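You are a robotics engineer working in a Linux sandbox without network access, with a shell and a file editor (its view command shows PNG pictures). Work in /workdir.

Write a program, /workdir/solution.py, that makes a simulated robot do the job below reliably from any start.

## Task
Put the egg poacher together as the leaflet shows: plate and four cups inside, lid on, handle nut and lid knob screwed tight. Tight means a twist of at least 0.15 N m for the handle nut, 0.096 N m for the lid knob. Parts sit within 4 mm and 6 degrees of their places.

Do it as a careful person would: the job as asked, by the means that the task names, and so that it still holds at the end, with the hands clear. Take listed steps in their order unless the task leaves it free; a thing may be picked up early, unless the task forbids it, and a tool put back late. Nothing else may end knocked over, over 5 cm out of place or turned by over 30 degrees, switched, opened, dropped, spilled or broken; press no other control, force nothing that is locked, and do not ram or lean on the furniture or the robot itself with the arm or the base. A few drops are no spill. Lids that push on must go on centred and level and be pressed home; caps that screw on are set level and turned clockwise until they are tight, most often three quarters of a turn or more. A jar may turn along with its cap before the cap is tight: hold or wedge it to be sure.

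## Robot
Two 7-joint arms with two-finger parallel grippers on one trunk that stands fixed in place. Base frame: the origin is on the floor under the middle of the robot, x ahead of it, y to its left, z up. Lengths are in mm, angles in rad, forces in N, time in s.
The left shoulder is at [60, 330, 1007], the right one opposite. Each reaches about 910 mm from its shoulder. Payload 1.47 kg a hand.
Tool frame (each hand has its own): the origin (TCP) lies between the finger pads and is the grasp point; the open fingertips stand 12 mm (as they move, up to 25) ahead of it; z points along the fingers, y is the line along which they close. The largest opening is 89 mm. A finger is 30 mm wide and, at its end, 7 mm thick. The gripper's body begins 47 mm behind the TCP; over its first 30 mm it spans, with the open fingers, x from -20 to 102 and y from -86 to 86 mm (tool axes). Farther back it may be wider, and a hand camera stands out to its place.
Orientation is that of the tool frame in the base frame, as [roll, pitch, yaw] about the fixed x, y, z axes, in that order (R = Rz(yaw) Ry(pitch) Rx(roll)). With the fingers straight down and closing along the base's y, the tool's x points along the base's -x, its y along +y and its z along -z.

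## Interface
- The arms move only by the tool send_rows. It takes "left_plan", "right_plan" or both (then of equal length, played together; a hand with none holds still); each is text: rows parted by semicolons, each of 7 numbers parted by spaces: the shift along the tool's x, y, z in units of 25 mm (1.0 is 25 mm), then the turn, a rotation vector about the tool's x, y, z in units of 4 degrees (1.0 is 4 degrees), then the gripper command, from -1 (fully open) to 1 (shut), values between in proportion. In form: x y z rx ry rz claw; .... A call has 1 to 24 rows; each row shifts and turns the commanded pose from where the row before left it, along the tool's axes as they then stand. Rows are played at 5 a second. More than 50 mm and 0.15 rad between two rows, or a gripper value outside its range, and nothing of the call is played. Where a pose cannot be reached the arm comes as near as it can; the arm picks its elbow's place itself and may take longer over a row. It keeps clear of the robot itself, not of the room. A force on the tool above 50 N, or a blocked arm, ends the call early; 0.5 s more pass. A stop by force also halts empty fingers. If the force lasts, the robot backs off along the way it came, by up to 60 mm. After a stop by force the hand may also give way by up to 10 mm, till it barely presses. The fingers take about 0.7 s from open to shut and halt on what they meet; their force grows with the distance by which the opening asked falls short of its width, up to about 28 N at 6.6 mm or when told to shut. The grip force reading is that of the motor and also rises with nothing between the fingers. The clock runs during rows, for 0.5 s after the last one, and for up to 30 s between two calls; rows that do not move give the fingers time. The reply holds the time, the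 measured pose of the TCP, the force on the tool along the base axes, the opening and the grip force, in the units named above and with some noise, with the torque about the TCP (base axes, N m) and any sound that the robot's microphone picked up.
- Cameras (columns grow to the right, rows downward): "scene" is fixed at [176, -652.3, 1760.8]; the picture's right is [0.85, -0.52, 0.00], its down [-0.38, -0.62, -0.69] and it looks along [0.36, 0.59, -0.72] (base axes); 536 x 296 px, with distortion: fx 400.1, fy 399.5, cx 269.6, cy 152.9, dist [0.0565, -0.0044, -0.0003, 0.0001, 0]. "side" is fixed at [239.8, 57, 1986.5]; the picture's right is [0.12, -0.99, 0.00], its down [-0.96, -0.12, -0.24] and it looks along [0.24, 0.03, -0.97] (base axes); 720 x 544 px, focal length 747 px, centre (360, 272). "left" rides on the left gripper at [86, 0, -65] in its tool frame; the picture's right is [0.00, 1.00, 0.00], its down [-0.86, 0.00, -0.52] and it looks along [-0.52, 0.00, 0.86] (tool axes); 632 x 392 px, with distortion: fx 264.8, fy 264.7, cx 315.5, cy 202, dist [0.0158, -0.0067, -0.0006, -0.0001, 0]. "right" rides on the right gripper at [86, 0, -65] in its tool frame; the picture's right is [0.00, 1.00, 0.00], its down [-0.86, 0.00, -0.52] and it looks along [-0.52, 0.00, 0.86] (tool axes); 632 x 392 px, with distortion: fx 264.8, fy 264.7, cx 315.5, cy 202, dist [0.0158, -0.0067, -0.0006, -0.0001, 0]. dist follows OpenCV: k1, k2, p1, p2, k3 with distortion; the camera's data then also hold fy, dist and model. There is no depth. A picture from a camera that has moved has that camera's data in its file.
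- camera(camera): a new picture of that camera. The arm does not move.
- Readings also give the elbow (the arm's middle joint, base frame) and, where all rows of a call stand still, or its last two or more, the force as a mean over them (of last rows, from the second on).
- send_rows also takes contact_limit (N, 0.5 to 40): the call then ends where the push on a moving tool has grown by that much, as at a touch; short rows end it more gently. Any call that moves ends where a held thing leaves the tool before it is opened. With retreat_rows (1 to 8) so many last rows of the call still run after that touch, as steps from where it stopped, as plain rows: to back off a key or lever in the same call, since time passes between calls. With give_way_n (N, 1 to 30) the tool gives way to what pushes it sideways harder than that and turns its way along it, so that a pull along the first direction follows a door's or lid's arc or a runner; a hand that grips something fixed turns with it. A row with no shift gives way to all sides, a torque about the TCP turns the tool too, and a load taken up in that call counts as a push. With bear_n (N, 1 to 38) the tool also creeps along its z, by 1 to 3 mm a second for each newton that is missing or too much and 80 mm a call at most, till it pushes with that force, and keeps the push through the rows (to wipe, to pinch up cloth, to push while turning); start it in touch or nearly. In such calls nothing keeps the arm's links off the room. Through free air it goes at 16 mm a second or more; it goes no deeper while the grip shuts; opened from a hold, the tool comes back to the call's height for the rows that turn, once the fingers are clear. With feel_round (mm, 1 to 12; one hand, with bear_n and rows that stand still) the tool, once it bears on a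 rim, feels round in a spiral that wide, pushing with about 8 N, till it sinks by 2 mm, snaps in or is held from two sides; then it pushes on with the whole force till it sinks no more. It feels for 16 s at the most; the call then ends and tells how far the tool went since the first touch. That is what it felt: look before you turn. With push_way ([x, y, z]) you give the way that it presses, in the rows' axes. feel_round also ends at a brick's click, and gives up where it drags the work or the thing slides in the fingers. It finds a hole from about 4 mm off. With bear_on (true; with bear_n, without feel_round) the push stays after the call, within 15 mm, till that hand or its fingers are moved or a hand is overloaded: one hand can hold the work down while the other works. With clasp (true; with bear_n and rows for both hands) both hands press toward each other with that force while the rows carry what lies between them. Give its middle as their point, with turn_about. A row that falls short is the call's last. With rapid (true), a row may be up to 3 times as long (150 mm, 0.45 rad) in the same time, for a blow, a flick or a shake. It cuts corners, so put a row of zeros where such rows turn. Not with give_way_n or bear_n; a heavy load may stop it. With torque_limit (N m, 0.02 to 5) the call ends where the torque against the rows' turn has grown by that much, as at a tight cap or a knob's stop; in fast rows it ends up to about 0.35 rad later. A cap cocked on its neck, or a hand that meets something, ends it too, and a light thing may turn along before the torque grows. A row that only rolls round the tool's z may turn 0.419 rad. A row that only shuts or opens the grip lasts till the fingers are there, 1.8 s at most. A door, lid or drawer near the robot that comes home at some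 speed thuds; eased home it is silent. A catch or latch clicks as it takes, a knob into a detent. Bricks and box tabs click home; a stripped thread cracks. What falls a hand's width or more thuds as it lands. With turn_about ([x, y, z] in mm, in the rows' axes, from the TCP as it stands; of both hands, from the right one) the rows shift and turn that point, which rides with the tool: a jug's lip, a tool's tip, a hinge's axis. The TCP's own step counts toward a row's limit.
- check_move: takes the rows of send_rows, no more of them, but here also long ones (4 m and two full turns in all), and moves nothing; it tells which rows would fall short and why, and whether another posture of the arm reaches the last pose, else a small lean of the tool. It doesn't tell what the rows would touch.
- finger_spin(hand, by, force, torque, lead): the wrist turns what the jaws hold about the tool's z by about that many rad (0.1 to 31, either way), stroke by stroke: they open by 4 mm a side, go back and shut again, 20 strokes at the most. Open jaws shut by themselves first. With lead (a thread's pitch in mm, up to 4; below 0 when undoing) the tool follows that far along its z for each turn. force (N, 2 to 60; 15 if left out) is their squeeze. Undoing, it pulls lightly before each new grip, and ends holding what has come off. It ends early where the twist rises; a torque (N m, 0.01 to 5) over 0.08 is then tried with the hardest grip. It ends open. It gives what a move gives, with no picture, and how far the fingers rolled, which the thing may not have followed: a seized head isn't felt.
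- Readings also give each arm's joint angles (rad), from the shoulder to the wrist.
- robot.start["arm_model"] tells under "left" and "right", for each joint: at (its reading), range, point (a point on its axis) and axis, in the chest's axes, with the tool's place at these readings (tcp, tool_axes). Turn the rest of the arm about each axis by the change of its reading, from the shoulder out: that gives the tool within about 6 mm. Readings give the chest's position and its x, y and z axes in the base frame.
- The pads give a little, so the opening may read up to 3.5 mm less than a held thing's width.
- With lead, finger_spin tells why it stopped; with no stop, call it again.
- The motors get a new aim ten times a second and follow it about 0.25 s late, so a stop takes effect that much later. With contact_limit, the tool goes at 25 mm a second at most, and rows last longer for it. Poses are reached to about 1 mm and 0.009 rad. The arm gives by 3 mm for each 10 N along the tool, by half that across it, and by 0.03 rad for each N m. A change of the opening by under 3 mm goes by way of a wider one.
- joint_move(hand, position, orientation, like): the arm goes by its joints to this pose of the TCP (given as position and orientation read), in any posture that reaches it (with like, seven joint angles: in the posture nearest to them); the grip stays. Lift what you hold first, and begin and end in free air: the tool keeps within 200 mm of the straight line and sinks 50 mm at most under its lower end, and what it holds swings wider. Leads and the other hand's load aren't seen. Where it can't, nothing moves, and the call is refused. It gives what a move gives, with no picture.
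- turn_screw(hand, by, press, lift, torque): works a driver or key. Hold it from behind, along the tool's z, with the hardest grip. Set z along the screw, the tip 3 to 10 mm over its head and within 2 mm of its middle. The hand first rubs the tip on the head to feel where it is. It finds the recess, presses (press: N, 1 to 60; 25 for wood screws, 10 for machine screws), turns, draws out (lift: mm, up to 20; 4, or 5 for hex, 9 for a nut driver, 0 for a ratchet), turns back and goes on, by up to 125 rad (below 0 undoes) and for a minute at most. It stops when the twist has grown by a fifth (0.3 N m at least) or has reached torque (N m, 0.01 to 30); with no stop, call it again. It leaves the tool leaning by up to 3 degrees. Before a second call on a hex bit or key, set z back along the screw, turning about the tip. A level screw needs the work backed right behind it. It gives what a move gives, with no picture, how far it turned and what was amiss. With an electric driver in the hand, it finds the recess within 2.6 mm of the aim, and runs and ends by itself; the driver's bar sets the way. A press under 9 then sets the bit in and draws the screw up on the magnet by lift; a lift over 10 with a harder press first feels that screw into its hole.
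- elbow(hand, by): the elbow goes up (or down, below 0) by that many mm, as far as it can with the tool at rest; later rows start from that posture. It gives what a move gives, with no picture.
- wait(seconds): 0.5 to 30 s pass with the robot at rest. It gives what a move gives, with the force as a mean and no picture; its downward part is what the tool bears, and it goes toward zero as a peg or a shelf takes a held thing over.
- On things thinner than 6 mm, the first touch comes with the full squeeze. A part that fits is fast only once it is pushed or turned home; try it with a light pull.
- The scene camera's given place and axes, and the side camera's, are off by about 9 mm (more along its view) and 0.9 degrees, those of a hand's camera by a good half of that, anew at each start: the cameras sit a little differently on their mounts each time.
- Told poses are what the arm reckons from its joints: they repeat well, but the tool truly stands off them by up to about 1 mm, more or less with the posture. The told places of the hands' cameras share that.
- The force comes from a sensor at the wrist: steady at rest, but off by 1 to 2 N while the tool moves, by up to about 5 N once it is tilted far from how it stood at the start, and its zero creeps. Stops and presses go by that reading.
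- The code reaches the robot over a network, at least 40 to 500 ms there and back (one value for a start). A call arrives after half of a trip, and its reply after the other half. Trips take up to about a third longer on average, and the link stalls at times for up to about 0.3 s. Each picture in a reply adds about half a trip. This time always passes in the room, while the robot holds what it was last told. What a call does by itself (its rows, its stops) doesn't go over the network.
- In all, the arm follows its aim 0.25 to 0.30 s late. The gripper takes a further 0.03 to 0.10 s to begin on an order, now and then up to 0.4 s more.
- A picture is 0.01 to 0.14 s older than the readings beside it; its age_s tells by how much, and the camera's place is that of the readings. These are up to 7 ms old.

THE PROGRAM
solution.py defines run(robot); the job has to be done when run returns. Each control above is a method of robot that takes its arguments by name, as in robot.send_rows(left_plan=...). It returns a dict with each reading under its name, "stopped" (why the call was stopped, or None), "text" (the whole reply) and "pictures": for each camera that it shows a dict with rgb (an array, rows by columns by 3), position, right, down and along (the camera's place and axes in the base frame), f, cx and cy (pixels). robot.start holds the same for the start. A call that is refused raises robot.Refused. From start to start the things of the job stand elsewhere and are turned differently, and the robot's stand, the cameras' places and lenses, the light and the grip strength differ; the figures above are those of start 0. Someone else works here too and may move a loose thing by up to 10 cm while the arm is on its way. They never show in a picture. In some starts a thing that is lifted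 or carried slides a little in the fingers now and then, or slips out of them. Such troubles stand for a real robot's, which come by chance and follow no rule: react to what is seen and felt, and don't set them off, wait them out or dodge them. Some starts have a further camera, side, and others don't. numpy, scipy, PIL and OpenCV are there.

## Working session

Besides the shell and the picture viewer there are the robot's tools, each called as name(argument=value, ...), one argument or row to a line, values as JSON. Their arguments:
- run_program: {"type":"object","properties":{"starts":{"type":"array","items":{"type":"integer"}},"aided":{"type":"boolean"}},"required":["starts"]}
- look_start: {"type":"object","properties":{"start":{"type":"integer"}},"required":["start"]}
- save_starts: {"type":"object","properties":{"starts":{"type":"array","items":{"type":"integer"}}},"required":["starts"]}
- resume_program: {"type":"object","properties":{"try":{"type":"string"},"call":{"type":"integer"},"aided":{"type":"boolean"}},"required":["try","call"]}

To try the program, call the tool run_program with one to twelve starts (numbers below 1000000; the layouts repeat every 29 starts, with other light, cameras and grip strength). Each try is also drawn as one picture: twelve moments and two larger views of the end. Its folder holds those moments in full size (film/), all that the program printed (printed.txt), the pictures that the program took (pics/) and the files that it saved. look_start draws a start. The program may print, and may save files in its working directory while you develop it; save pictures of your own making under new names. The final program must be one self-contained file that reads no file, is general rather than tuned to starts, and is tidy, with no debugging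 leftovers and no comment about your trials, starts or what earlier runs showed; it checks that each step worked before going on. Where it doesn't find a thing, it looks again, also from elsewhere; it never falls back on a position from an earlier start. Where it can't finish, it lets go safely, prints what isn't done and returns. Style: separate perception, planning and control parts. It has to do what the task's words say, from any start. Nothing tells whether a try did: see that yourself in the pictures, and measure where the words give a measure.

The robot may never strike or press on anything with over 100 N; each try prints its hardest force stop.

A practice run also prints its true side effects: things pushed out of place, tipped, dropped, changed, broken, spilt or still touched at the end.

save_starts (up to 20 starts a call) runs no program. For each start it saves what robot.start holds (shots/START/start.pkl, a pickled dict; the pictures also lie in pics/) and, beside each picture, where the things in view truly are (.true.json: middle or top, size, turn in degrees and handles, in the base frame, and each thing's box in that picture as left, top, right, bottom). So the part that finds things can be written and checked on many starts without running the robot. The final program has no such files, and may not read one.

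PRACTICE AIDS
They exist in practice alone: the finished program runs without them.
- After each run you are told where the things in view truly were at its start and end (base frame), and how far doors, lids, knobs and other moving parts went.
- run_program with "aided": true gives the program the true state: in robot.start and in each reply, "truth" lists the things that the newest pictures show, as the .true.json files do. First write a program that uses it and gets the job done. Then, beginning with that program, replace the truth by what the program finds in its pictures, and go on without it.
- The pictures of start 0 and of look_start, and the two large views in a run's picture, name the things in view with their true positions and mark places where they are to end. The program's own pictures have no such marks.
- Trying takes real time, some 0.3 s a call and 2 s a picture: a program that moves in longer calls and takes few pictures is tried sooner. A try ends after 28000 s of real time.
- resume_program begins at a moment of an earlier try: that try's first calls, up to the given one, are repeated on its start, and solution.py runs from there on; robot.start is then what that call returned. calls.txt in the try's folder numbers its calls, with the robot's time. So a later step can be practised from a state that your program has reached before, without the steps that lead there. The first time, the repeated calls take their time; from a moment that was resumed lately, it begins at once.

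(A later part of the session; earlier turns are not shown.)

```bash
cd /workdir/dev/parts; cat 30_control.py 32_look.py 34_skills.py
```

```text
class Trouble(Exception):
    """A step did not work out."""


class Link:
    """The robot with its newest readings."""

    def __init__(self, robot):
        self.robot, self.readings = robot, dict(robot.start)

    def call(self, control, **arguments):
        try:
            reply = getattr(self.robot, control)(**arguments)
        except self.robot.Refused as refusal:
            raise Trouble(f"{control} was refused: {refusal}") from refusal
        self.readings.update(reply)
        return reply


class Arm:
    """Moves one arm and its gripper."""

    FULL_OPENING = 89.0

    def __init__(self, link, side):
        self.link, self.side = link, side
        chest = Pose(link.readings["chest position"], np.array(link.readings["chest axes"]).T)
        self.chain = Kinematics(link.readings["arm_model"][side], chest)
        self.offset, self.mount = np.zeros(3), np.zeros(6)
        self.aim, self.asked_opening, self.grip = self.pose, self.FULL_OPENING, None
        self.first_pose = self.pose
        self.outward = np.sign(self.chain.shoulder[1]) * Y
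        self.home = Pose(390 * X + 520 * self.outward + 1040 * Z, tool_axes(0))

    def _reading(self, name):
        return np.array(self.link.readings[f"{self.side}_{name}"], float)

    @property
    def pose(self):
        return Pose(self._reading("position") + self.offset,
                    Rotation.from_euler("xyz", self._reading("orientation")).as_matrix())

    opening = property(lambda self: float(self._reading("opening")))
    force = property(lambda self: self._reading("ft_force"))
    torque = property(lambda self: self._reading("wrist_torque"))
    at_home = property(lambda self: norm(self.pose.p - self.home.p) < 20)
    angles = property(lambda self: self._reading("joint angles"))

    def _rows(self, poses):
        claw = np.clip(1 - 2 * self.asked_opening / self.FULL_OPENING, -1, 1)
        steps = [a.inverse() @ b for a, b in zip([self.aim] + poses, poses)]
        return ";".join(" ".join(f"{v:.5f}" for v in (*step.p / 25, *rotvec(step.R) / (4 * DEG), claw))
                        for step in steps)

    def can_follow(self, poses):
        rows = self._rows(poses[::-(len(poses) // 24 + 1)][::-1])
        return "every row is in reach" in self.link.call("check_move", **{f"{self.side}_plan": rows})["text"]

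    def play(self, poses, **options):
        """Sends the tool through the poses, one row each; tells whether it got to the last."""
        for i in range(0, len(poses), 24):
            batch = poses[i:i + 24]
            reply = self.link.call("send_rows", **{f"{self.side}_plan": self._rows(batch)}, **options)
            self.aim = batch[-1]
            if reply["stopped"] or "out of reach" in reply["text"]:
                self.aim = self.pose
                return False
        return True

    def through(self, waypoints, step=35.0, turn_step=0.14):
        """Poses, a row apart, along straight lines through the waypoints, with a pause at each."""
        poses = []
        for start, goal in zip([self.aim] + waypoints, waypoints):
            fine = [start] + self.chain.path(start, goal, 12)
            turn = 12 * max(a.angle_to(b) for a, b in zip(fine, fine[1:]))
            steps = int(np.ceil(max(norm(goal.p - start.p) / step, turn / turn_step, 1)))
            poses += self.chain.path(start, goal, steps) + [goal]
        return poses

    def move(self, goal, step=35.0, **options):
        return self.play(self.through([goal], step), **options)

    def back_off(self, distance=HOVER):
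        """Draws the hand back along its fingers."""
        self.play(self.through([self.aim.backed(20), self.chain.drawn_in(self.aim.backed(distance))], step=12))

    def settle(self, goal, tolerance=0.4, tries=4):
        """Works off the joints' dead band until the measured pose is the goal."""
        for _ in range(tries):
            miss, turn = goal.p - self.pose.p, rotvec(goal.R @ self.pose.R.T)
            if norm(miss[:2]) < tolerance and abs(miss[2]) < 1 and norm(turn) < 0.4 * DEG:
                break
            self.play([self.aim.shifted(0.8 * miss).turned(0.6 * turn)])

    def jump(self, goal):
        """Goes by the joints into the preferred posture for a pose high above the work."""
        angles = self.chain.posture(goal)
        if angles is None:
            raise Trouble(f"the {self.side} arm has no posture for a pose")
        self.link.call("joint_move", hand=self.side, position=(goal.p - self.offset).tolist(), like=angles.tolist(),
                       orientation=Rotation.from_matrix(goal.R).as_euler("xyz").tolist())
        self.aim = self.pose

    def set_opening(self, opening):
        self.asked_opening = opening
        self.play([self.aim])
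        return self.opening

    def spin(self, **arguments):
        """Rolls what the jaws hold; gives how far they rolled and why they stopped, if they did."""
        reply = self.link.call("finger_spin", hand=self.side, **arguments)
        self.aim, self.asked_opening = self.pose, self.opening
        return reply["fingers rolled"], reply["stopped"]

    def view(self):
        """Takes a picture, and ties the arm's readings to the frame its camera's place is told in."""
        view = View(self.link.call("camera", camera=self.side)["pictures"][self.side], self.opening, self.mount)
        correction = (view.tool.p - self.pose.p) * (0.4 if self.offset.any() else 1)
        self.offset, self.aim = self.offset + correction, self.aim.shifted(correction)
        return view
class Mover:
    """Takes the arms across the scene, with the idle one out of the way."""

    def __init__(self, scene, arms):
        self.scene, self.arms = scene, arms

    def travel(self, arm, goal, alone=True):
        for other in self.arms:
            if alone and other is not arm:
                self.go_home(other)
        for tangled in (False, True):
            if tangled:
                arm.move(arm.chain.drawn_in(arm.aim.at_height(arm.home.p[2])))
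                arm.jump(arm.home)
            poses = arm.through(route(self.scene, arm, goal))
            if tangled or arm.can_follow(poses):
                arrived = arm.play(poses)
                self.check_load(arm)
                if norm(arm.pose.p - goal.p) > 2 or arm.pose.angle_to(goal) > DEG:
                    arm.aim = arm.pose
                    arrived = arrived and arm.move(goal)
                if arrived:
                    return
        raise Trouble(f"the {arm.side} arm did not get where it was sent")

    def go_home(self, arm):
        if not arm.at_home:
            self.travel(arm, arm.home, alone=False)

    def check_load(self, arm):
        for thing in self.scene.riders(arm):
            if arm.opening < arm.grip.hold.width - 4.5:
                thing.attach(None)
                raise Trouble(f"the {thing.part.name} slipped out of the fingers")


def survey(arms):
    """Looks over the counter with both hands, measuring how their cameras sit on the way."""
    views, boards, looking_down = [], [], tool_axes(0, lean_towards(X, 31 * DEG))
    for arm in arms:
        arm.move(arm.aim.at_height(1130))
    for arm in arms:
        arm.jump(Pose(610 * X + 290 * arm.outward + 1220 * Z, looking_down) @ Pose(-CAMERA_ON_TOOL.p))
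        arm.play([arm.aim])
        views.append(arm.view())
    rough = find_board(views)
    for arm, overview in zip(arms, views[:]):
        place, round_views = (rough.p - 50 * X + 300 * arm.outward + 250 * Z), []
        for twist in np.array([-130, -45, 45, 130]) * DEG:
            arm.move(Pose(place, tool_axes(arm.chain.bearing(place) + twist)))
            round_views.append(arm.view())
        arm.mount, board, _ = calibrate(round_views, rough)
        overview.remount(arm.mount)
        arm.move(arm.home)
        views += round_views
        boards.append(board)
    return read_scene(views, Pose.upright(np.mean([board.p for board in boards], 0), np.mean([board.yaw for board in boards])))


class Lookout:
    """Takes the cameras to where they are needed, and keeps the scene up to date."""

    def __init__(self, scene, arms, mover):
        self.scene, self.arms, self.mover = scene, arms, mover
        self.assembly_seen_by, self.searches = None, 0

    def _views(self, arm, target, subjects, distance, count):
        views, screen = [], Screen(self.scene.without(*subjects).points)
        arm.asked_opening = arm.FULL_OPENING
        for tool in viewpoints(self.scene, arm, target, screen, distance, count):
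            self.mover.travel(arm, tool)
            views.append(arm.view())
        return views

    def _look_closely(self, thing):
        """Follows a loose thing up from where it was last seen until it is in the middle of the views."""
        part = thing.part
        for _ in range(3):
            expected = thing.middle
            target = thing.pose @ (30 * X) if part is HANDLE else expected
            views = self._views(nearest_arm(self.arms, target), target, [thing], 140 + 0.8 * part.box[1, 1], 3)
            fit = refind(views, self.scene, thing) if views else None
            if fit is None:
                return False
            thing.pose = fit.pose
            if level_distance(thing.middle, expected) < 35:
                return True
        return False

    def _search(self, thing):
        """Looks over the whole counter, each time from elsewhere; gives the likeliest poses of the thing."""
        self.searches += 1
        views, others = [], self.scene.without(thing)
        for arm, (x, y) in itertools.product(self.arms, ((-140, 340), (60, 170))):
            target = self.scene.board.p + x * X + y * arm.outward + 70 * towards(2.4 * self.searches)
            views += self._views(arm, target, self.scene.things, 330, 2)
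        views = unobstructed(views, self.scene, thing)
        fits = [fit_at(views, thing.part, place, others)
                for place in likely_places(views, thing.part, others, self.scene.middle, WHOLE_COUNTER, 3)]
        return [fit.pose for fit in fits if convincing(fit, 0.15)]

    def locate(self, thing):
        """Finds how a loose thing lies, also if it has been moved or has fallen."""
        if self._look_closely(thing):
            return
        for _ in range(2):
            for thing.pose in self._search(thing):
                if self._look_closely(thing):
                    return
        raise Trouble(f"the {thing.part.name} was not found")

    def confirm(self, arm, thing, spread):
        """Checks in one picture that a thing is still there, and corrects its pose."""
        fit = track([arm.view()], self.scene, thing, spread)
        if fit.count > 30:
            if not convincing(fit):
                raise Trouble(f"the {thing.part.name} is not where it was")
            thing.pose = fit.pose

    def in_hand(self, arm, thing):
        """Measures how a thing sits between the fingers; gives the view."""
        view = arm.view()
        fit = track([view], self.scene, thing, (1.5, 0.3, 1.5, 0.3, 3, 0.3), Pose(thing.pose @ arm.grip.hold.centre, arm.pose.R))
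        if not convincing(fit):
            raise Trouble(f"the {thing.part.name} has shifted too far in the fingers")
        thing.pose = fit.pose
        return view

    def confirm_assembly(self, view):
        fit = assembly_fit([view], self.scene, (1, 1, 0.3, 0, 0, 0.5)).search().polish()
        if fit.count > 150 and fit.score < 0.12:
            raise Trouble("the pan is not where it was")

    def measure_assembly(self, arm, target):
        """Measures where the pan stands, with a close look at that point of it; gives the views."""
        pan = self.scene.the(PAN)
        local = pan.pose.inverse() @ target
        for distance in (185, 300, 185, 185):
            target = pan.pose @ local
            views = self._views(arm, target, [pan] + self.scene.riders(pan), distance, 3)
            fit = refind_assembly(views, self.scene)
            if fit.score > 0.2:
                pan.pose = fit.pose
                if distance < 200 and level_distance(pan.pose @ local, target) < 40:
                    self.assembly_seen_by = arm
                    return views
        raise Trouble("the pan was not found")
class Hands:
    """Picks things up, puts them down, seats them and screws them on."""

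    PECKS = np.vstack([0 * X, 1.3 * towards(full_circle(6)), 2.6 * towards(full_circle(10))])

    def __init__(self, scene, mover, lookout):
        self.scene, self.mover, self.lookout = scene, mover, lookout

    def approach(self, thing, plan):
        """Brings the open fingers round a thing, looking twice on the way that it is still there."""
        arm, grip, handed = plan.arm, plan.grip, isinstance(thing.host, Arm)
        arm.asked_opening = grip.hold.width + plan.gap
        self.mover.travel(arm, (thing.pose @ grip.pose).backed(HOVER), alone=not handed)
        for back in (12, 0):
            self.lookout.confirm(arm, thing, np.full(6, 1.5) if handed else (1.5, 1.5, 0.2, 0.3, 0.3, 1.5))
            tool = (thing.pose @ grip.pose).backed(back)
            if not arm.move(tool, step=5 if back else 2, contact_limit=4):
                arm.move(arm.aim.backed(1.0))
                if norm(arm.pose.p - tool.p) > 4:
                    raise Trouble(f"the hand met something on its way to the {thing.part.name}")
        arm.settle(tool.at_height(arm.aim.p[2]))

    def grasp(self, thing, plan):
        arm, grip = plan.arm, plan.grip
        self.approach(thing, plan)
        if abs(arm.set_opening(max(grip.hold.width - grip.hold.squeeze, 0)) - grip.hold.width) > 4:
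            arm.set_opening(grip.hold.width + plan.gap)
            raise Trouble(f"the fingers did not close on the {thing.part.name}")
        arm.grip = grip
        thing.attach(arm)
        thing.local = thing.local.shifted((FINGER_OFFSET - thing.local @ grip.hold.centre) * Y)

    def pick(self, thing, plan):
        self.grasp(thing, plan)
        plan.arm.move(plan.arm.chain.drawn_in(plan.arm.aim.shifted(25 * Z)), step=8)

    def release(self, arm, thing, pose, host=None):
        """Lets go of a thing, which is then expected at that pose."""
        thing.host = host
        thing.pose = pose
        arm.set_opening(arm.grip.hold.width + 7)

    def put_down(self, arm, thing, goal):
        tool = goal @ arm.grip.pose
        self.mover.travel(arm, tool.shifted(20 * Z))
        arm.move(tool.shifted(-4 * Z), step=1.5, contact_limit=3)
        self.mover.check_load(arm)
        self.release(arm, thing, goal)
        arm.back_off()

    def hand_over(self, thing, giving, taking):
        self.pick(thing, giving)
        self.mover.travel(giving.arm, giving.goal @ giving.grip.pose)
        self.lookout.in_hand(giving.arm, thing)
        self.mover.travel(taking.arm, (thing.pose @ taking.grip.pose).backed(2 * HOVER), alone=False)
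        self.grasp(thing, taking)
        giving.arm.set_opening(giving.grip.hold.width + 16)
        giving.arm.back_off(2 * HOVER)

    def slide(self, thing, plan):
        self.grasp(thing, plan)
        plan.arm.move(plan.arm.aim.shifted((plan.goal.p - thing.pose.p) * [1, 1, 0]), step=4, contact_limit=15)
        self.release(plan.arm, thing, Pose.upright(thing.pose.p, thing.pose.yaw).at_height(plan.goal.p[2]))
        plan.arm.back_off()

    def seat(self, thing, plan, step):
        """Brings a held thing over its seat and lowers it in, trying beside the spot where it catches."""
        arm = plan.arm
        self.mover.travel(arm, (plan.goal @ plan.grip.pose).shifted(step.hover * Z))
        self.lookout.confirm_assembly(self.lookout.in_hand(arm, thing))
        tool = plan.goal @ thing.local.inverse()
        if step.thread:
            tool = plan.goal @ Pose(R=plan.grip.pose.R) @ Pose(-thing.local.p)
        height = step.entry + 1
        for nudge in self.PECKS:
            above = tool.shifted(nudge + (height + 2.5) * Z)
            arm.play(arm.through([arm.aim.at_height(max(arm.aim.p[2], above.p[2])), above], step=5))
            arm.settle(above)
            if arm.move(arm.aim.at_height(tool.p[2] - 6), step=1.2, contact_limit=step.push):
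                raise Trouble(f"the {thing.part.name} did not meet its seat")
            self.mover.check_load(arm)
            height = arm.pose.p[2] - tool.p[2]
            if height < step.slack:
                return
        raise Trouble(f"the {thing.part.name} would not go in")

    def screw(self, thing, plan, step):
        """Runs a part that sits on its stud, between the open fingers, down the thread and tightens it."""
        arm, host = plan.arm, self.scene.the(step.host)
        self.lookout.confirm(arm, thing, (0.7, 0.7, 0.2, 0.3, 0.3, 0))
        tool = Pose.upright(thing.pose.p, thing.pose.yaw) @ plan.grip.pose
        arm.move(tool, step=2)
        arm.settle(tool)
        thing.pose = thing.pose.at_height((host.pose @ step.seats[0]).p[2])
        left = 2 * np.pi * step.thread / THREAD_PITCH - 0.6
        while left > 0.3:
            rolled, stop = arm.spin(by=min(left, 20.0), lead=THREAD_PITCH, torque=0.08)
            left = 0 if stop else left - max(rolled, 1.0)
        self._tighten(arm, thing, plan.grip, step)
        arm.back_off()

    def _tighten(self, arm, thing, grip, step):
        """Turns in small steps until the twist, read at rest, is enough."""
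        pressing = {"bear_n": step.press} if step.press else {}
        for _ in range(4):
            arm.set_opening(grip.hold.width + 9)
            arm.move(Pose(arm.aim.p, tool_axes(arm.chain.bearing(arm.aim.p) + 90 * DEG)))
            self.lookout.confirm(arm, thing, (1, 1, 0.2, 0.3, 0.3, 0))
            start = Pose((thing.pose @ grip.pose).p, arm.aim.R)
            arm.move(start, step=2)
            arm.settle(start)
            idle = arm.torque[2]
            if arm.set_opening(0) < grip.hold.width - 4:
                raise Trouble(f"the fingers did not close on the {thing.part.name}")
            twists = [0.0]
            while len(twists) < 20 and min(twists[-2:]) < step.twist:
                angle = 0 if twists[-1] >= step.twist else 4 if twists[-1] > step.twist - 0.08 else 10
                arm.play([arm.aim.turned(-angle * DEG * min(row / 3, 1) * Z) for row in range(1, 7)], **pressing)
                twists.append(arm.torque[2] - idle)
            arm.set_opening(grip.hold.width + 9)
            arm.aim = arm.pose
            if min(twists[-2:]) >= step.twist:
                return
        raise Trouble(f"the {thing.part.name} did not come tight")
```

```bash
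cd /workdir; cut -c1-230 runs/017_start2/log.txt
```

```text
   3/  0   . joint_move {} None   p [ 570.1  289.5 1120.3] F [-0.1, -0.7, 0.1] Tz 0.06 op 88.7
   6/  1   . joint_move {} None   p [ 569.7 -290.4 1120. ] F [-1.4, 1.7, -0.8] Tz -0.14 op 88.7
  26/ 10 board [594.4  80.6 750.4] y0 t0.0 [array([-1.8,  0.4,  0.1]), array([ 0.8, -0.3,  0.3])]
  26/ 10    pan [595.8  56.6 750.2] y-90 t0.0
  26/ 10    plate [537.4 248.3 749.7] y0 t0.0
  26/ 10    lid [644.1 467.1 750.5] y0 t0.0
  26/ 10    cup [ 614.7 -301.1  750.2] y68 t0.0
  26/ 10    cup [ 423.  -202.5  740.1] y8 t0.0
  26/ 10    cup [ 736.2 -213.5  750.1] y153 t0.0
  26/ 10    cup [421.3 -45.9 775.2] y2 t161.5
  26/ 10    handle [ 501.5 -129.1  770.4] y-90 t1.0
  26/ 10    lid knob [416.2 480.7 740.3] y0 t0.0
  26/ 10    handle nut [ 425.4 -122.8  755.1] y-179 t180.0
  27/ 10 ===== _prepare t=80
  37/ 13  = refind_assembly  fit [595.8  55.8 750.8] y-90 t0.0 s0.41 n1970 ch[-0.  -0.9  0.6][ 0. -0. -0.] | err [0.8 1.5 0.8] y-90 t0  
  38/ 13 ===== _fit step handle t=93
  38/ 13 locate handle
  47/ 16   = refind handle fit [ 501.3 -129.3  770.3] y-90 t0.1 s0.46 n879 ch[0.1 0.1 0.2][ 0.3  0.  -0.1] c0.84 | err [1.5 0.1 0.4] y-90 t0  
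  59/ 19  = refind_assembly  fit [593.4  55.2 750.1] y-90 t0.0 s0.40 n2098 ch[-2.3 -0.6 -0.7][ 0.  -0.  -0.4] | err [-1.7  0.9  0.1] y-90 t0  
  59/ 19 grasp handle <left c0.0 gap20 w26 g[ 0.   0.4 19.3] lean0 tw-53 -> [592.9 -72.8 819.6] y-90 t0.0>
  62/ 20   = track handle fit [ 497.4 -129.8  770.2] y-90 t0.2 s0.56 n245 ch[-3.9 -0.4 -0. ][-0.1 -0.   0. ] c0.87 | err [-2.4 -0.3  0.4] y-90 t0  
  64/ 21   = track handle fit [ 497.4 -129.7  770. ] y-90 t0.3 s0.52 n235 ch[-0.1  0.  -0. ][-0.1 -0.  -0.1] c0.87 | err [-2.5 -0.3  0.4] y-90 t0  
  70/ 21  = grasp  op 25.8 local [ 0.8  0.  -0.3] 
  74/ 22   = track handle fit [592.3 -71.5 858.5] y-90 t0.6 s0.46 n192 ch[-0.8  0.1 -0.3][-0.   0.4  0.2] c0.87 | err [-2.9 -0.1  1.2] y-90 t0  
  78/ 22    . send_rows {'contact_limit': 6} row 9 (left hand): touch   p [595.5 -72.6 839.4] F [-0.1, -0.1, 0.0] Tz 0.0 op 25.8
  78/ 22  = seat handle  at [0.1 0.4 0.6] F [-0.1 -0.1  0. ] 
  89/ 25   = refind_assembly  fit [592.8  55.2 749.7] y-90 t0.0 s0.35 n2499 ch[-0.6 -0.  -0.3][ 0.  -0.   0.7] | err [-2.   0.8 -0.3] y-90 t0  
  89/ 25   = track handle fit [593.2 -72.9 821.2] y-90 t7.5 s0.54 n884 ch[ 0.4 -0.6  2. ][-1.2  7.4 -0.3] c0.81 | err [-2.8  0.2 -0.9] y-90 t7  
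  89/ 25  = _check handle  misfit [0.6 2.  7.5] 
  90/ 25 ===== _fit step handle nut t=171
  90/ 25 locate handle nut
 103/ 28   = refind handle nut fit [ 432.7 -121.   747.3] y-180 t55.6 s0.34 n319 ch[-0.   0.2  0.5][0.2 0.  0.2] c0.64 | err [1.5 0.8 1.5] y66 t58  
 103/ 28  = parking  <left c4.3 gap12 w22.4 g[-11.3  -0.4  28.7] lean10 tw-50 -> [400.   60.  740.4] y90 t0.0>  
 103/ 28 grasp handle nut <left c4.3 gap12 w22.4 g[-11.3  -0.4  28.7] lean10 tw-50 -> [400.   60.  740.4] y90 t0.0>
 108/ 29   = track handle nut fit [ 429.8 -121.7  747.3] y-180 t55.6 s0.30 n113 ch[-2.9 -0.8 -0. ][ 0.  -0.   0.1] c0.82 | err [-1.3  0.1  1.5] y66 t58  
 110/ 30   = track handle nut fit [ 429.8 -121.4  747.3] y-180 t55.6 s0.33 n117 ch[0.  0.3 0. ][-0.  -0.  -0.2] c0.68 | err [-1.3  0.4  1.5] y66 t58  
 116/ 30  = grasp  op 22.4 local [ 0.1 -0.   0. ] 
 117/ 30 put_down left handle nut [400.   60.  740.4] y90 t0.0
 120/ 30    . send_rows {'contact_limit': 3} row 15 (left hand): touch   p [402.3  48.9 769.2] F [0.0, -0.3, -0.1] Tz 0.02 op 22.4
 122/ 30 locate handle nut
 131/ 33   = refind handle nut fit [400.5  61.3 740.1] y90 t0.0 s0.47 n296 ch[ 0.  -0.  -0.1][-0.  0.  0.] c0.63 | err [-2.5  0.3  0.5] y-45 t0  
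 131/ 33 grasp handle nut <left c0.0 gap20 w22.4 g[ 0.3 -0.3 30.4] lean0 tw-8 -> [593.8 -72.8 827.2] y90 t0.0>
 134/ 34   = track handle nut fit [400.7  61.  740.1] y90 t0.0 s0.43 n103 ch[ 0.2 -0.3  0. ][-0. -0.  0.] c0.72 | err [-2.3  0.1  0.5] y-45 t0  
 136/ 35   = track handle nut fit [400.9  60.9 740.1] y90 t0.0 s0.44 n112 ch[ 0.2 -0.1  0. ][-0.  0. -0.] c0.72 | err [-2.1 -0.   0.5] y-45 t0  
 142/ 35  = grasp  op 22.1 local [-0.  -0.  -0.7] 
 146/ 36   = track handle nut fit [594.7 -73.8 850.7] y91 t1.4 s0.34 n72 ch[ 0.5 -0.  -0.1][ 0.   1.1 -0. ] c0.61 | err [-2.5 -0.7  0.1] y-44 t1  
 152/ 36    . send_rows {'contact_limit': 3} row 11 (left hand): touch   p [594.7 -72.4 864.8] F [-0.1, -1.0, -1.1] Tz 0.0 op 22.1
 152/ 36  = seat handle nut  at [-0.5 -0.   6.6] F [-0.1 -1.  -1.1] 
 153/ 36 screw handle nut <left c0.0 gap20 w22.4 g[ 0.3 -0.3 30.4] lean0 tw-8 -> [593.8 -72.8 827.2] y90 t0.0> step handle nut
 154/ 37   = track handle nut fit [593.1 -72.7 833.7] y90 t0.0 s0.31 n110 ch[-0.2  0.2  0. ][-0. -0. -0.] c0.67 | err [-1.9  0.4  0.1] y-44 t0  
 158/ 37    . finger_spin {'by': 20.0} None  18.5 p [593.9 -72.5 860.3] F [0.2, -0.7, -0.5] Tz 0.01 op 34.3
 159/ 37    . finger_spin {'by': 20.0} None  15.708 p [592.3 -72.1 858.1] F [0.3, -0.6, -0.7] Tz 0.01 op 34.3
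 160/ 37    . finger_spin {'by': 6.0327044966673125} the twist at the wrist rose to the torque asked for  3.368 p [591.1 -72.  857.9] F [-0.1, -0.5, -0.5] Tz 0.02 op 34.3
 163/ 38   = track handle nut fit [589.9 -73.4 827.3] y90 t0.0 s0.32 n100 ch[-3.3 -0.8  0.1][ 0. -0. -0.] c0.72 | err [-2.1 -0.4 -0.3] y-53 t0  
 188/ 39   = track handle nut fit [588.5 -70.9 827.3] y90 t0.1 s0.23 n93 ch[-1.4  2.5 -0. ][-0. -0. -0.] c0.70 | err [-1.5 -1.9 -0.3] y-81 t0  
 214/ 40   = track handle nut fit [585.1 -69.9 827.3] y90 t0.1 s0.28 n97 ch[-3.4  1.1  0. ][-0. -0. -0.] c0.70 | err [-0.9  0.2 -0.3] y-94 t0  
 240/ 41   = track handle nut fit [581.5 -68.9 827.4] y90 t0.1 s0.27 n91 ch[-3.6  0.9  0.1][ 0. -0. -0.] c0.71 | err [-1.5 -0.9 -0.2] y-103 t0  
 274/ 44   = refind_assembly  fit [650.   43.9 750. ] y-123 t0.0 s0.34 n2669 ch[-0.3  1.3 -0.4][ 0. -0.  1.] | err [-0.8  0.7 -0. ] y-124 t0  13s
 274/ 44   = track handle nut fit [575.  -57.7 820.2] y57 t6.3 s0.17 n285 ch[-2.1 -4.7 -7.4][ 6.  -2.1 -0. ] c0.51 | err [-5.5  3.7 -7.4] y-113 t0  
 274/ 44  TROUBLE the handle nut does not sit right
 275/ 44 locate handle nut
 287/ 47   = refind handle nut None  
 287/ 47  _search handle nut
 318/ 55  _search handle nut
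 356/ 66   = refind handle nut None  
 356/ 66  TROUBLE the handle nut was not found
 357/ 66 locate handle nut
 366/ 69   = refind handle nut None  
 366/ 69  _search handle nut
 403/ 80   = refind handle nut fit [400.9 -79.3 746.3] y90 t54.8 s0.31 n109 ch[-0.1  0.1  0. ][ 0.5  0.4 -0.3] c0.25 | err [-179.7  -11.3  -84.5] y-113 t0  
 403/ 80  = parking  None  19s
 403/ 80  = handover  None  
 404/ 80 locate handle nut
 413/ 83   = refind handle nut fit [416.  -76.7 750.9] y108 t57.1 s0.29 n188 ch[ 0.1 -0.1  0.9][ 0.1  0.3 -0.3] c0.57 | err [-166.8   -8.8  -80.2] y-113 t0  
 413/ 83  = parking  None  22s
 413/ 83  = handover  None  
 414/ 83 locate handle nut
 424/ 86   = refind handle nut fit [412.1 -77.8 746.1] y109 t56.4 s0.23 n148 ch[ 0.2 -0.2  0.1][ 0.2  0.6 -0.5] c0.35 | err [-170.5   -9.8  -84.8] y-113 t0  
 424/ 86  = parking  None  23s
 424/ 86  = handover  None  
 425/ 86 locate handle nut
 435/ 89   = refind handle nut fit [414.9 -77.8 747.1] y90 t58.8 s0.27 n145 ch[ 0.  -0.  -0.2][ 0.1 -0.3  0.3] c0.32 | err [-166.8   -9.5  -84.1] y-113 t0  
 435/ 89  = parking  None  19s
 435/ 89  = handover  None  
 436/ 89 locate handle nut
 445/ 92   = refind handle nut fit [414.4 -76.  748. ] y89 t59.7 s0.28 n100 ch[-0.6  1.8  0.8][-0.8 -1.1  0.8] c0.35 | err [-167.5   -7.7  -83.3] y-113 t0  
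 445/ 92  = parking  None  20s
 445/ 92  = handover  None  
 446/ 92 locate handle nut
 455/ 95   = refind handle nut fit [411.7 -74.4 747.2] y107 t55.6 s0.27 n130 ch[ 0.  -0.   0.3][0.5 0.1 0.1] c0.49 | err [-170.9   -6.5  -83.6] y-113 t0  
 455/ 95  = parking  None  22s
 455/ 95  = handover  None  
 462/ 95 END t=1011 cpu=217
```

```bash
cd /workdir; cut -c1-230 runs/017_start18/log.txt | head -70
```

```text
   3/  0   . joint_move {} None   p [ 569.3  289.7 1120. ] F [-0.1, 0.0, 0.2] Tz -0.03 op 88.7
   6/  1   . joint_move {} None   p [ 569.8 -290.1 1120.1] F [-0.1, -0.3, -0.5] Tz 0.03 op 88.7
  26/ 10 board [695.2  30.4 750. ] y-0 t0.0 [array([ 1.4,  0.1, -0. ]), array([-0.6,  0.3,  0.3])]
  26/ 10    pan [695.2   4.6 749.7] y-90 t0.0
  26/ 10    plate [640.1 198.  749.4] y-0 t0.0
  26/ 10    lid [749.2 351.8 750.3] y0 t0.0
  26/ 10    cup [ 702.3 -419.9  739.8] y21 t0.0
  26/ 10    cup [496.3 -61.5 739.7] y-45 t0.0
  26/ 10    cup [ 714.3 -239.6  749.9] y3 t0.0
  26/ 10    cup [ 894.9 -281.1  739.8] y56 t0.0
  26/ 10    handle [ 509.  -421.   751.5] y85 t17.7
  26/ 10    lid knob [578.  525.3 769.8] y-180 t180.0
  26/ 10    handle nut [ 553.4 -204.8  749.9] y0 t0.0
  27/ 10 ===== _prepare t=87
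  36/ 13  = refind_assembly  fit [694.4   5.5 749.9] y-90 t0.0 s0.44 n2012 ch[-0.8  0.9  0.2][ 0.  -0.   0.2] | err [-0.6  1.2 -0.1] y-90 t0  
  36/ 13 slide pan <right c0.0 gap20 w5.6 g[-44.  -76.2  85.2] lean0 tw24 -> [654.4   5.5 749.9] y-90 t0.0>
  36/ 13  grasp pan <right c0.0 gap20 w5.6 g[-44.  -76.2  85.2] lean0 tw24 -> [654.4   5.5 749.9] y-90 t0.0>
  40/ 14    = track pan fit [694.6   5.1 750. ] y-90 t0.0 s0.38 n795 ch[ 0.1 -0.5  0.1][-0.  -0.  -0.2] | err [-0.5  0.8  0. ] y-90 t0  
  42/ 15    = track pan fit [694.    4.9 749.9] y-90 t0.3 s0.36 n531 ch[-0.3  0.  -0. ][-0.2  0.3  0.1] | err [-0.8  0.8  0. ] y-90 t0  
  44/ 15   = grasp  op 5.6 local [ -81.3 -142.2   -0. ] 
  46/ 15    . send_rows {'contact_limit': 15} None OUT OF REACH  p [710.7 -23.7 835.3] F [-2.0, -0.4, 1.6] Tz 0.07 op 5.6
  49/ 15 ===== _fit step handle t=130
  49/ 15 locate handle
  58/ 18   = refind handle fit [ 509.5 -420.9  751.7] y85 t20.0 s0.44 n1027 ch[0.  0.  0.2][-0.4 -0.6 -0. ] c0.68 | err [-0.   0.4  0.5] y85 t17  
  58/ 18  = parking  <right c4.1 gap12 w23.4 g[93.1 -5.3 21.4] lean16 tw84 -> [ 500.  -377.6  751.7] y90 t0.0>  
  58/ 18 grasp handle <right c4.1 gap12 w23.4 g[93.1 -5.3 21.4] lean16 tw84 -> [ 500.  -377.6  751.7] y90 t0.0>
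  62/ 19   = track handle fit [ 509.9 -420.9  751.6] y85 t20.0 s0.46 n354 ch[ 0.4 -0.  -0. ][-0.  0. -0.] c0.66 | err [0.4 0.4 0.4] y85 t17  
  64/ 20   = track handle fit [ 509.7 -421.   751.6] y85 t20.0 s0.48 n222 ch[-0.2 -0.1 -0. ][-0.  0.  0.] c0.63 | err [0.2 0.3 0.4] y85 t17  
  69/ 20  = grasp  op 23.6 local [0.  0.  0.8] 
  70/ 20 put_down right handle [ 500.  -377.6  751.7] y90 t0.0
  73/ 20    . send_rows {'contact_limit': 3} row 16 (right hand): touch   p [ 507.  -283.9  771.8] F [0.3, 0.3, -0.3] Tz 0.01 op 23.6
  75/ 20 locate handle
  84/ 23   = refind handle fit [ 502.9 -376.9  752.2] y90 t18.0 s0.49 n1007 ch[-0.  -0.   0.1][-0.2 -1.4 -0.2] c0.64 | err [-0.2  0.6  0.7] y90 t17  
  93/ 26  = refind_assembly  fit [785.8 -67.7 750. ] y-91 t0.0 s0.43 n2124 ch[ 1.9  0.8 -0. ][ 0.  -0.   1.4] | err [-0.5  1.   0. ] y-91 t0  8s
 102/ 29  = refind_assembly  fit [786.2 -67.6 749.6] y-91 t0.0 s0.42 n2587 ch[ 0.4  0.1 -0.4][-0.  0.  0.] | err [-0.   1.1 -0.4] y-91 t0  
 113/ 32  = refind_assembly  fit [786.1 -67.4 749.7] y-91 t0.0 s0.40 n2223 ch[-0.1  0.2  0.1][ 0.  0. -0.] | err [-0.2  1.2 -0.3] y-91 t0  
 113/ 32 grasp handle <right c3.3 gap12 w26 g[ 0.  -0.4 22.9] lean0 tw79 -> [ 784.8 -195.4  819.2] y-91 t0.0>
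 117/ 33   = track handle fit [ 502.8 -377.   752.1] y90 t18.0 s0.52 n345 ch[-0.1 -0.  -0. ][ 0.1 -0.   0. ] c0.58 | err [-0.3  0.6  0.7] y90 t17  
 119/ 34   = track handle fit [ 502.9 -376.8  752. ] y90 t18.0 s0.49 n252 ch[0.2 0.1 0. ][ 0. -0. -0.] c0.61 | err [-0.1  0.7  0.7] y90 t17  
 125/ 34  = grasp  op 26.0 local [-0.1  0.   0.2] 
 127/ 34    CHECK right hand would fall short: row 15 (row 15: the arm is stretched; short by 26.0 mm and 0.0 rad; no clear posture reaches the last pose from here; it does with the tool turned by [0.367, -0.367, 0.0] 
 129/ 34    . joint_move {} None   p [ 390.3 -520.  1039.7] F [-0.1, -0.4, -1.8] Tz 0.0 op 26.0
 130/ 34    . send_rows {} None OUT OF REACH  p [ 759.7 -198.   883.9] F [-0.2, 0.5, -1.9] Tz 0.0 op 26.0
 130/ 34  TROUBLE the right arm did not get where it was sent
 131/ 34  = putting_down  [ 647.2 -478.8  751.7] y150 t0.0  
 131/ 34 put_down right handle [ 647.2 -478.8  751.7] y150 t0.0
 134/ 34    . send_rows {'contact_limit': 3} row 16 (right hand): touch   p [ 648.5 -478.6  775.2] F [0.2, -0.3, -0.3] Tz 0.0 op 26.0
 136/ 34 locate handle
 145/ 37   = refind handle fit [ 646.6 -481.6  751.7] y150 t18.0 s0.41 n1012 ch[ 0. -0.  0.][-1.2  0.7 -0.1] c0.66 | err [-0.6 -0.   0.5] y150 t17  
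 145/ 37  = parking  <right c22.5 gap20 w23.4 g[95.  -6.1 21.3] lean15 tw12 -> [ 637.5 -440.   751.7] y180 t0.0>  
 145/ 37 grasp handle <right c22.5 gap20 w23.4 g[95.  -6.1 21.3] lean15 tw12 -> [ 637.5 -440.   751.7] y180 t0.0>
 148/ 38   = track handle fit [ 646.4 -481.9  751.7] y150 t18.0 s0.50 n308 ch[-0.3 -0.3  0. ][-0.  0.  0.] c0.63 | err [-0.9 -0.3  0.5] y150 t17  
 150/ 39   = track handle fit [ 646.6 -481.8  751.8] y150 t17.9 s0.51 n297 ch[0.3 0.1 0. ][-0.1 -0.   0. ] c0.58 | err [-0.6 -0.2  0.6] y150 t17  
 152/ 39  = grasp  op 22.9 local [0.  0.3 0. ] 
 153/ 39 put_down right handle [ 637.5 -440.   751.7] y180 t0.0
 156/ 39    . send_rows {'contact_limit': 3} row 16 (right hand): touch   p [ 543.5 -434.1  773.2] F [-0.5, 0.0, -0.6] Tz 0.02 op 22.9
 158/ 39 locate handle
 167/ 42   = refind handle fit [ 638.  -443.9  751.6] y180 t19.0 s0.48 n995 ch[-0.3 -0.1 -0.1][-0.5  0.1 -0.1] c0.65 | err [-0.6  0.4  0.7] y180 t17  
 167/ 42  = parking  <right c22.5 gap20 w23.4 g[95.  -6.1 21.3] lean15 tw13 -> [ 617.5 -440.   751.7] y180 t0.0>  
 167/ 42 grasp handle <right c22.5 gap20 w23.4 g[95.  -6.1 21.3] lean15 tw13 -> [ 617.5 -440.   751.7] y180 t0.0>
 170/ 43   = track handle fit [ 638.1 -443.8  751.7] y180 t18.9 s0.50 n303 ch[ 0.1  0.3 -0. ][-0.  -0.1 -0.2] c0.62 | err [-0.4  0.7  0.7] y180 t17  
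 172/ 44   = track handle fit [ 638.1 -443.8  751.9] y180 t18.9 s0.46 n293 ch[ 0.  -0.3 -0. ][-0.  -0.1  0.3] c0.57 | err [-0.4  0.4  0.6] y180 t17  
 175/ 44  = grasp  op 22.9 local [0.4 0.1 0.5] 
 176/ 44 put_down right handle [ 617.5 -440.   751.7] y180 t0.0
 179/ 44    . send_rows {'contact_limit': 3} row 16 (right hand): touch   p [ 522.2 -434.1  773.3] F [-0.3, 0.0, -0.3] Tz -0.01 op 22.9
 181/ 44 locate handle
 190/ 47   = refind handle fit [ 616.9 -436.4  751.5] y180 t17.7 s0.52 n1020 ch[-0.1  0.   0. ][ 1.8  0.2 -0.1] c0.65 | err [-0.7  0.8  0.7] y180 t17  
 190/ 47  = parking  <right c22.5 gap20 w23.4 g[95.   5.4 21.5] lean15 tw-14 -> [ 647.2 -518.8  751.7] y150 t0.0>  
 190/ 47 grasp handle <right c22.5 gap20 w23.4 g[95.   5.4 21.5] lean15 tw-14 -> [ 647.2 -518.8  751.7] y150 t0.0>
 193/ 48   = track handle fit [ 616.8 -436.6  751.6] y180 t17.7 s0.59 n304 ch[-0.  -0.2 -0. ][ 0.  -0.1 -0. ] c0.63 | err [-0.7  0.6  0.6] y180 t17  
```

```bash
cd /workdir; sed -n 38,52p runs/017_start18/calls.txt | cut -c1-400; echo; sed -n 158,200p runs/017_start2/calls.txt | cut -c1-200; cut -c1-230 runs/017_start1/log.txt | head -75
```

```text
38 107.7 s send_rows
39 109.0 s send_rows
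40 109.4 s camera
41 112.6 s send_rows
42 112.9 s camera
43 115.6 s send_rows
44 117.1 s send_rows
45 122.8 s send_rows
46 125.1 s send_rows
47 126.4 s send_rows
48 128.7 s send_rows
49 129.8 s send_rows
50 130.2 s check_move
51 134.3 s send_rows
52 134.7 s camera

158 331.7 s finger_spin
159 391.1 s finger_spin
160 422.6 s finger_spin
161 423.4 s send_rows
162 427.0 s send_rows
163 427.0 s camera
164 428.1 s send_rows
165 429.1 s send_rows
166 430.9 s send_rows
167 432.6 s send_rows
168 434.4 s send_rows
169 436.2 s send_rows
170 437.9 s send_rows
171 439.7 s send_rows
172 441.6 s send_rows
173 443.4 s send_rows
174 445.2 s send_rows
175 447.0 s send_rows
176 448.8 s send_rows
177 450.5 s send_rows
178 452.3 s send_rows
179 454.1 s send_rows
180 455.8 s send_rows
181 457.6 s send_rows
182 459.4 s send_rows
183 461.2 s send_rows
184 462.9 s send_rows
185 463.9 s send_rows
186 464.7 s send_rows
187 468.9 s send_rows
188 468.9 s camera
189 470.2 s send_rows
190 471.0 s send_rows
191 472.2 s send_rows
192 474.0 s send_rows
193 475.8 s send_rows
194 477.6 s send_rows
195 479.4 s send_rows
196 481.2 s send_rows
197 482.9 s send_rows
198 484.7 s send_rows
199 486.5 s send_rows
200 488.2 s send_rows
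   3/  0   . joint_move {} None   p [ 569.8  289.7 1119.5] F [1.2, 0.7, 0.3] Tz -0.04 op 88.9
   6/  1   . joint_move {} None   p [ 569.6 -289.2 1119.7] F [0.0, -0.4, 0.0] Tz -0.03 op 88.9
  26/ 10 board [695.7 131.3 748.8] y-0 t0.0 [array([ 1.4, -0.2, -0.2]), array([-0.4,  0.3,  0.2])]
  26/ 10    pan [696.  106.5 749.5] y-90 t0.0
  26/ 10    plate [641.4 299.3 748.4] y-0 t0.0
  26/ 10    lid [749.9 453.6 748.5] y0 t0.0
  26/ 10    cup [ 720.1 -196.5  749.2] y82 t0.0
  26/ 10    cup [ 706.3 -116.3  749.1] y173 t0.0
  26/ 10    cup [803.6 -69.  749.1] y20 t0.0
  26/ 10    cup [ 829.9 -160.7  749.1] y122 t0.0
  26/ 10    handle [ 526.7 -245.7  751.9] y132 t156.2
  26/ 10    lid knob [614.6 509.2 748.9] y-0 t0.0
  26/ 10    handle nut [500.4 100.2 738.3] y-0 t0.0
  27/ 10 ===== _prepare t=79
  36/ 13  = refind_assembly  fit [695.1 105.6 750.1] y-90 t0.0 s0.45 n2403 ch[-0.9 -0.9  0.6][ 0.  -0.   0.1] | err [0.  1.3 0.1] y-90 t0  
  36/ 13 slide pan <left c0.1 gap20 w5.6 g[-62.2 -62.2  85.2] lean0 tw61 -> [675.1 105.6 750.1] y-90 t0.0>
  36/ 13  grasp pan <left c0.1 gap20 w5.6 g[-62.2 -62.2  85.2] lean0 tw61 -> [675.1 105.6 750.1] y-90 t0.0>
  42/ 14    = track pan fit [696.5 104.8 749.9] y-90 t0.7 s0.38 n789 ch[ 1.4 -0.2  0.1][-0.7 -0.   0.1] | err [1.5 1.  0.2] y-90 t0  
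  44/ 15    = track pan fit [696.4 104.7 749.9] y-90 t0.7 s0.38 n545 ch[-0.3 -0.1 -0. ][ 0.1 -0.2 -0.2] | err [1.1 0.9 0.2] y-90 t0  
  47/ 15   = grasp  op 6.1 local [-105.6 -106.4   -0.2] 
  51/ 15 locate cup
  63/ 18   = refind cup fit [ 705.9 -116.3  750.1] y173 t0.0 s0.57 n726 ch[0.  0.1 0.4][-0.   0.  -0.2] c0.80 | err [-0.1  0.7  0.1] y83 t0  
  63/ 18  = parking  <right c0.0 gap20 w57.6 g[ 0.3 -0.2 44.5] lean0 tw1 -> [ 640.  -340.   738.8] y120 t0.0>  
  63/ 18 grasp cup <right c0.0 gap20 w57.6 g[ 0.3 -0.2 44.5] lean0 tw1 -> [ 640.  -340.   738.8] y120 t0.0>
  66/ 19   = track cup fit [ 706.2 -116.3  750.1] y173 t0.0 s0.50 n250 ch[ 0.3  0.  -0. ][ 0.  -0.   0.2] c0.73 | err [0.2 0.7 0.1] y83 t0  
  68/ 20   = track cup fit [ 705.9 -116.5  750.1] y173 t0.0 s0.27 n248 ch[-0.4 -0.2  0. ][ 0.  -0.   0.1] c0.33 | err [-0.2  0.5  0.1] y83 t0  
  74/ 20  = grasp  op 58.5 local [ 0.1  0.3 -0.5] 
  75/ 20 put_down right cup [ 640.  -340.   738.8] y120 t0.0
  78/ 20    . send_rows {'contact_limit': 3} row 14 (right hand): touch   p [ 640.7 -340.6  784.8] F [0.3, 0.0, 0.3] Tz 0.01 op 58.5
  81/ 20 ===== _fit step handle t=176
  81/ 20 locate handle
  90/ 23   = refind handle fit [ 526.8 -245.6  753.7] y132 t151.6 s0.45 n1069 ch[1.2 0.2 3.4][ 0.  -5.4  0.9] c0.75 | err [-0.   0.1  0.2] y132 t155  
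  90/ 23  = parking  None  
  90/ 23  = handover    
  90/ 23 hand_over handle <right c0.8 gap20 w23.4 g[ 95.    9.  -14.9] lean77 tw-63 -> [517.3  -0.1 833. ] y180 t77.0> <left c0.8 gap16 w23.4 g[135.   -0.4  17.4] lean77 tw66 -> [517.3  -0.1 833. ] y180 t77.0>
  90/ 23  grasp handle <right c0.8 gap20 w23.4 g[ 95.    9.  -14.9] lean77 tw-63 -> [517.3  -0.1 833. ] y180 t77.0>
  93/ 24    = track handle fit [ 526.4 -245.8  753.6] y132 t151.6 s0.52 n364 ch[-0.1  0.1 -0. ][ 0.1  0.1 -0.4] c0.73 | err [-0.1  0.2  0.2] y132 t155  
  95/ 25    = track handle fit [ 526.5 -246.   753.3] y132 t151.7 s0.48 n342 ch[-0.2 -0.4  0.1][0.2 0.2 0.3] c0.68 | err [-0.2 -0.2  0.3] y132 t155  
 101/ 25   = grasp  op 22.4 local [ 0.6 -0.2  0.6] 
 105/ 26   = track handle fit [516.1   1.5 833.9] y-180 t77.0 s0.44 n230 ch[-0.5 -0.  -0.4][-0.  -0.1  0.2] c0.72 | err [-1.   0.2  0.7] y-180 t81  
 107/ 26  grasp handle <left c0.8 gap16 w23.4 g[135.   -0.4  17.4] lean77 tw66 -> [517.3  -0.1 833. ] y180 t77.0>
 110/ 27    = track handle fit [517.3   3.1 832.2] y-179 t76.6 s0.55 n151 ch[ 0.9  0.4 -1.6][ 0.5 -0.4  0.8] c0.77 | err [-0.   0.5 -1.3] y-180 t81  
 112/ 28    = track handle fit [517.7   3.6 832. ] y-179 t76.6 s0.49 n149 ch[ 0.4  0.6 -0.2][ 0. -0.  0.] c0.73 | err [ 0.4  1.  -1.5] y-180 t81  
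 118/ 28   = grasp  op 23.9 local [ 0.1  0.5 -1.2] 
 120/ 28  = putting_down  [517.5  -0.  750.5] y180 t0.0  
 120/ 28 put_down left handle [517.5  -0.  750.5] y180 t0.0
 125/ 28    . send_rows {'contact_limit': 3} row 14 (left hand): touch   p [381.1   0.3 770.3] F [-0.1, 0.5, 0.2] Tz 0.01 op 23.6
 127/ 28 locate handle
 139/ 31   = refind handle fit [516.    3.3 751.8] y-180 t17.6 s0.52 n970 ch[ 0.1  0.  -0.1][ 1.8  0.4 -0.1] c0.76 | err [-0.5  0.9  0.6] y-180 t17  
 148/ 34  = refind_assembly  fit [776.    2.1 750.1] y-90 t0.0 s0.49 n2387 ch[-1.8  1.6  1.3][ 0.  -0.   1.6] | err [-0.2  1.8  0.1] y-90 t0  9s
 158/ 37  = refind_assembly  fit [776.7   2.  749.8] y-91 t0.0 s0.45 n2558 ch[ 0.7 -0.  -0.3][ 0.  -0.  -0.4] | err [ 0.3  1.7 -0.2] y-90 t0  
 167/ 40  = refind_assembly  fit [776.3   2.1 750.3] y-91 t0.0 s0.46 n2236 ch[-0.4  0.   0.5][ 0.  -0.   0.2] | err [0.  1.8 0.3] y-90 t0  
 167/ 40 grasp handle <right c2.4 gap20 w26 g[ 0.  -0.4 22.9] lean0 tw73 -> [ 774.7 -125.9  819.8] y-91 t0.0>
 171/ 41   = track handle fit [516.1   2.8 751.8] y-180 t17.6 s0.51 n345 ch[ 0.  -0.5 -0. ][ 0. -0. -0.] c0.71 | err [-0.5  0.4  0.6] y-180 t17  
 173/ 42   = track handle fit [515.9   2.7 751.8] y-180 t17.6 s0.48 n252 ch[-0.2 -0.3 -0. ][0.  0.  0.2] c0.73 | err [-0.7  0.1  0.6] y-180 t17  
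 177/ 42  = grasp  op 25.8 local [ 0.  -0.  -0.3] 
 179/ 42    CHECK right hand would fall short: row 18, 19 (row 18: the arm is stretched; short by 12.0 mm and 0.0 rad; no clear posture reaches the last pose from here; it does with the tool turned by [0.367, -0.367, 0
 181/ 42    . joint_move {} None   p [ 390.2 -520.7 1039.8] F [0.2, -0.2, -1.3] Tz 0.01 op 25.8
 182/ 42    . send_rows {} None OUT OF REACH  p [ 745.  -133.2  884.8] F [0.2, 0.2, -1.3] Tz 0.0 op 25.8
 182/ 42  TROUBLE the right arm did not get where it was sent
 183/ 42   . send_rows {} None OUT OF REACH  p [ 743.5 -133.6  895.1] F [0.1, 0.1, -1.4] Tz 0.01 op 25.8
 183/ 42  = putting_down  [ 500.  -162.4  750.5] y-90 t0.0  
 183/ 42 put_down right handle [ 500.  -162.4  750.5] y-90 t0.0
 186/ 42    . send_rows {'contact_limit': 3} row 15 (right hand): touch   p [ 499.9 -162.   775. ] F [-0.1, -0.2, 0.2] Tz 0.01 op 25.8
 188/ 42 locate handle
 197/ 45   = refind handle fit [ 497.3 -161.9  752. ] y-91 t17.5 s0.49 n954 ch[-0.1 -0.2 -0.3][-0.2  2.1  0.1] c0.76 | err [0.2 0.5 0.8] y-91 t17  
 197/ 45  = parking  <left c22.3 gap20 w23.4 g[95.   0.4 22.2] lean0 tw-9 -> [401.2 -72.8 750.5] y-60 t0.0>  
 197/ 45 grasp handle <left c22.3 gap20 w23.4 g[95.   0.4 22.2] lean0 tw-9 -> [401.2 -72.8 750.5] y-60 t0.0>
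 205/ 46   = track handle fit [ 499.8 -162.7  751.6] y-91 t17.4 s0.54 n323 ch[ 1.9 -0.8 -0. ][-0.3  0.  -0.5] c0.70 | err [ 2.1 -0.3  0.8] y-91 t17  
 207/ 47   = track handle fit [ 499.8 -162.5  751.1] y-91 t17.4 s0.56 n262 ch[ 0.1  0.3 -0.1][-0.3  0.   0.1] c0.66 | err [2.2 0.  0.7] y-91 t17  
 210/ 47  = grasp  op 23.6 local [0.2 0.4 0.1] 
 211/ 47 put_down left handle [401.2 -72.8 750.5] y-60 t0.0
 214/ 47    . send_rows {'contact_limit': 3} row 15 (left hand): touch   p [ 448.2 -154.6  775.3] F [0.1, 0.1, -0.6] Tz -0.02 op 23.6
 216/ 47 locate handle
 228/ 50   = refind handle fit [402.6 -71.5 752.1] y-60 t22.6 s0.48 n999 ch[1.9 1.6 1.2][ 3.5 -5.6  0.3] c0.76 | err [-0.2  0.6  0.7] y-60 t17  
```

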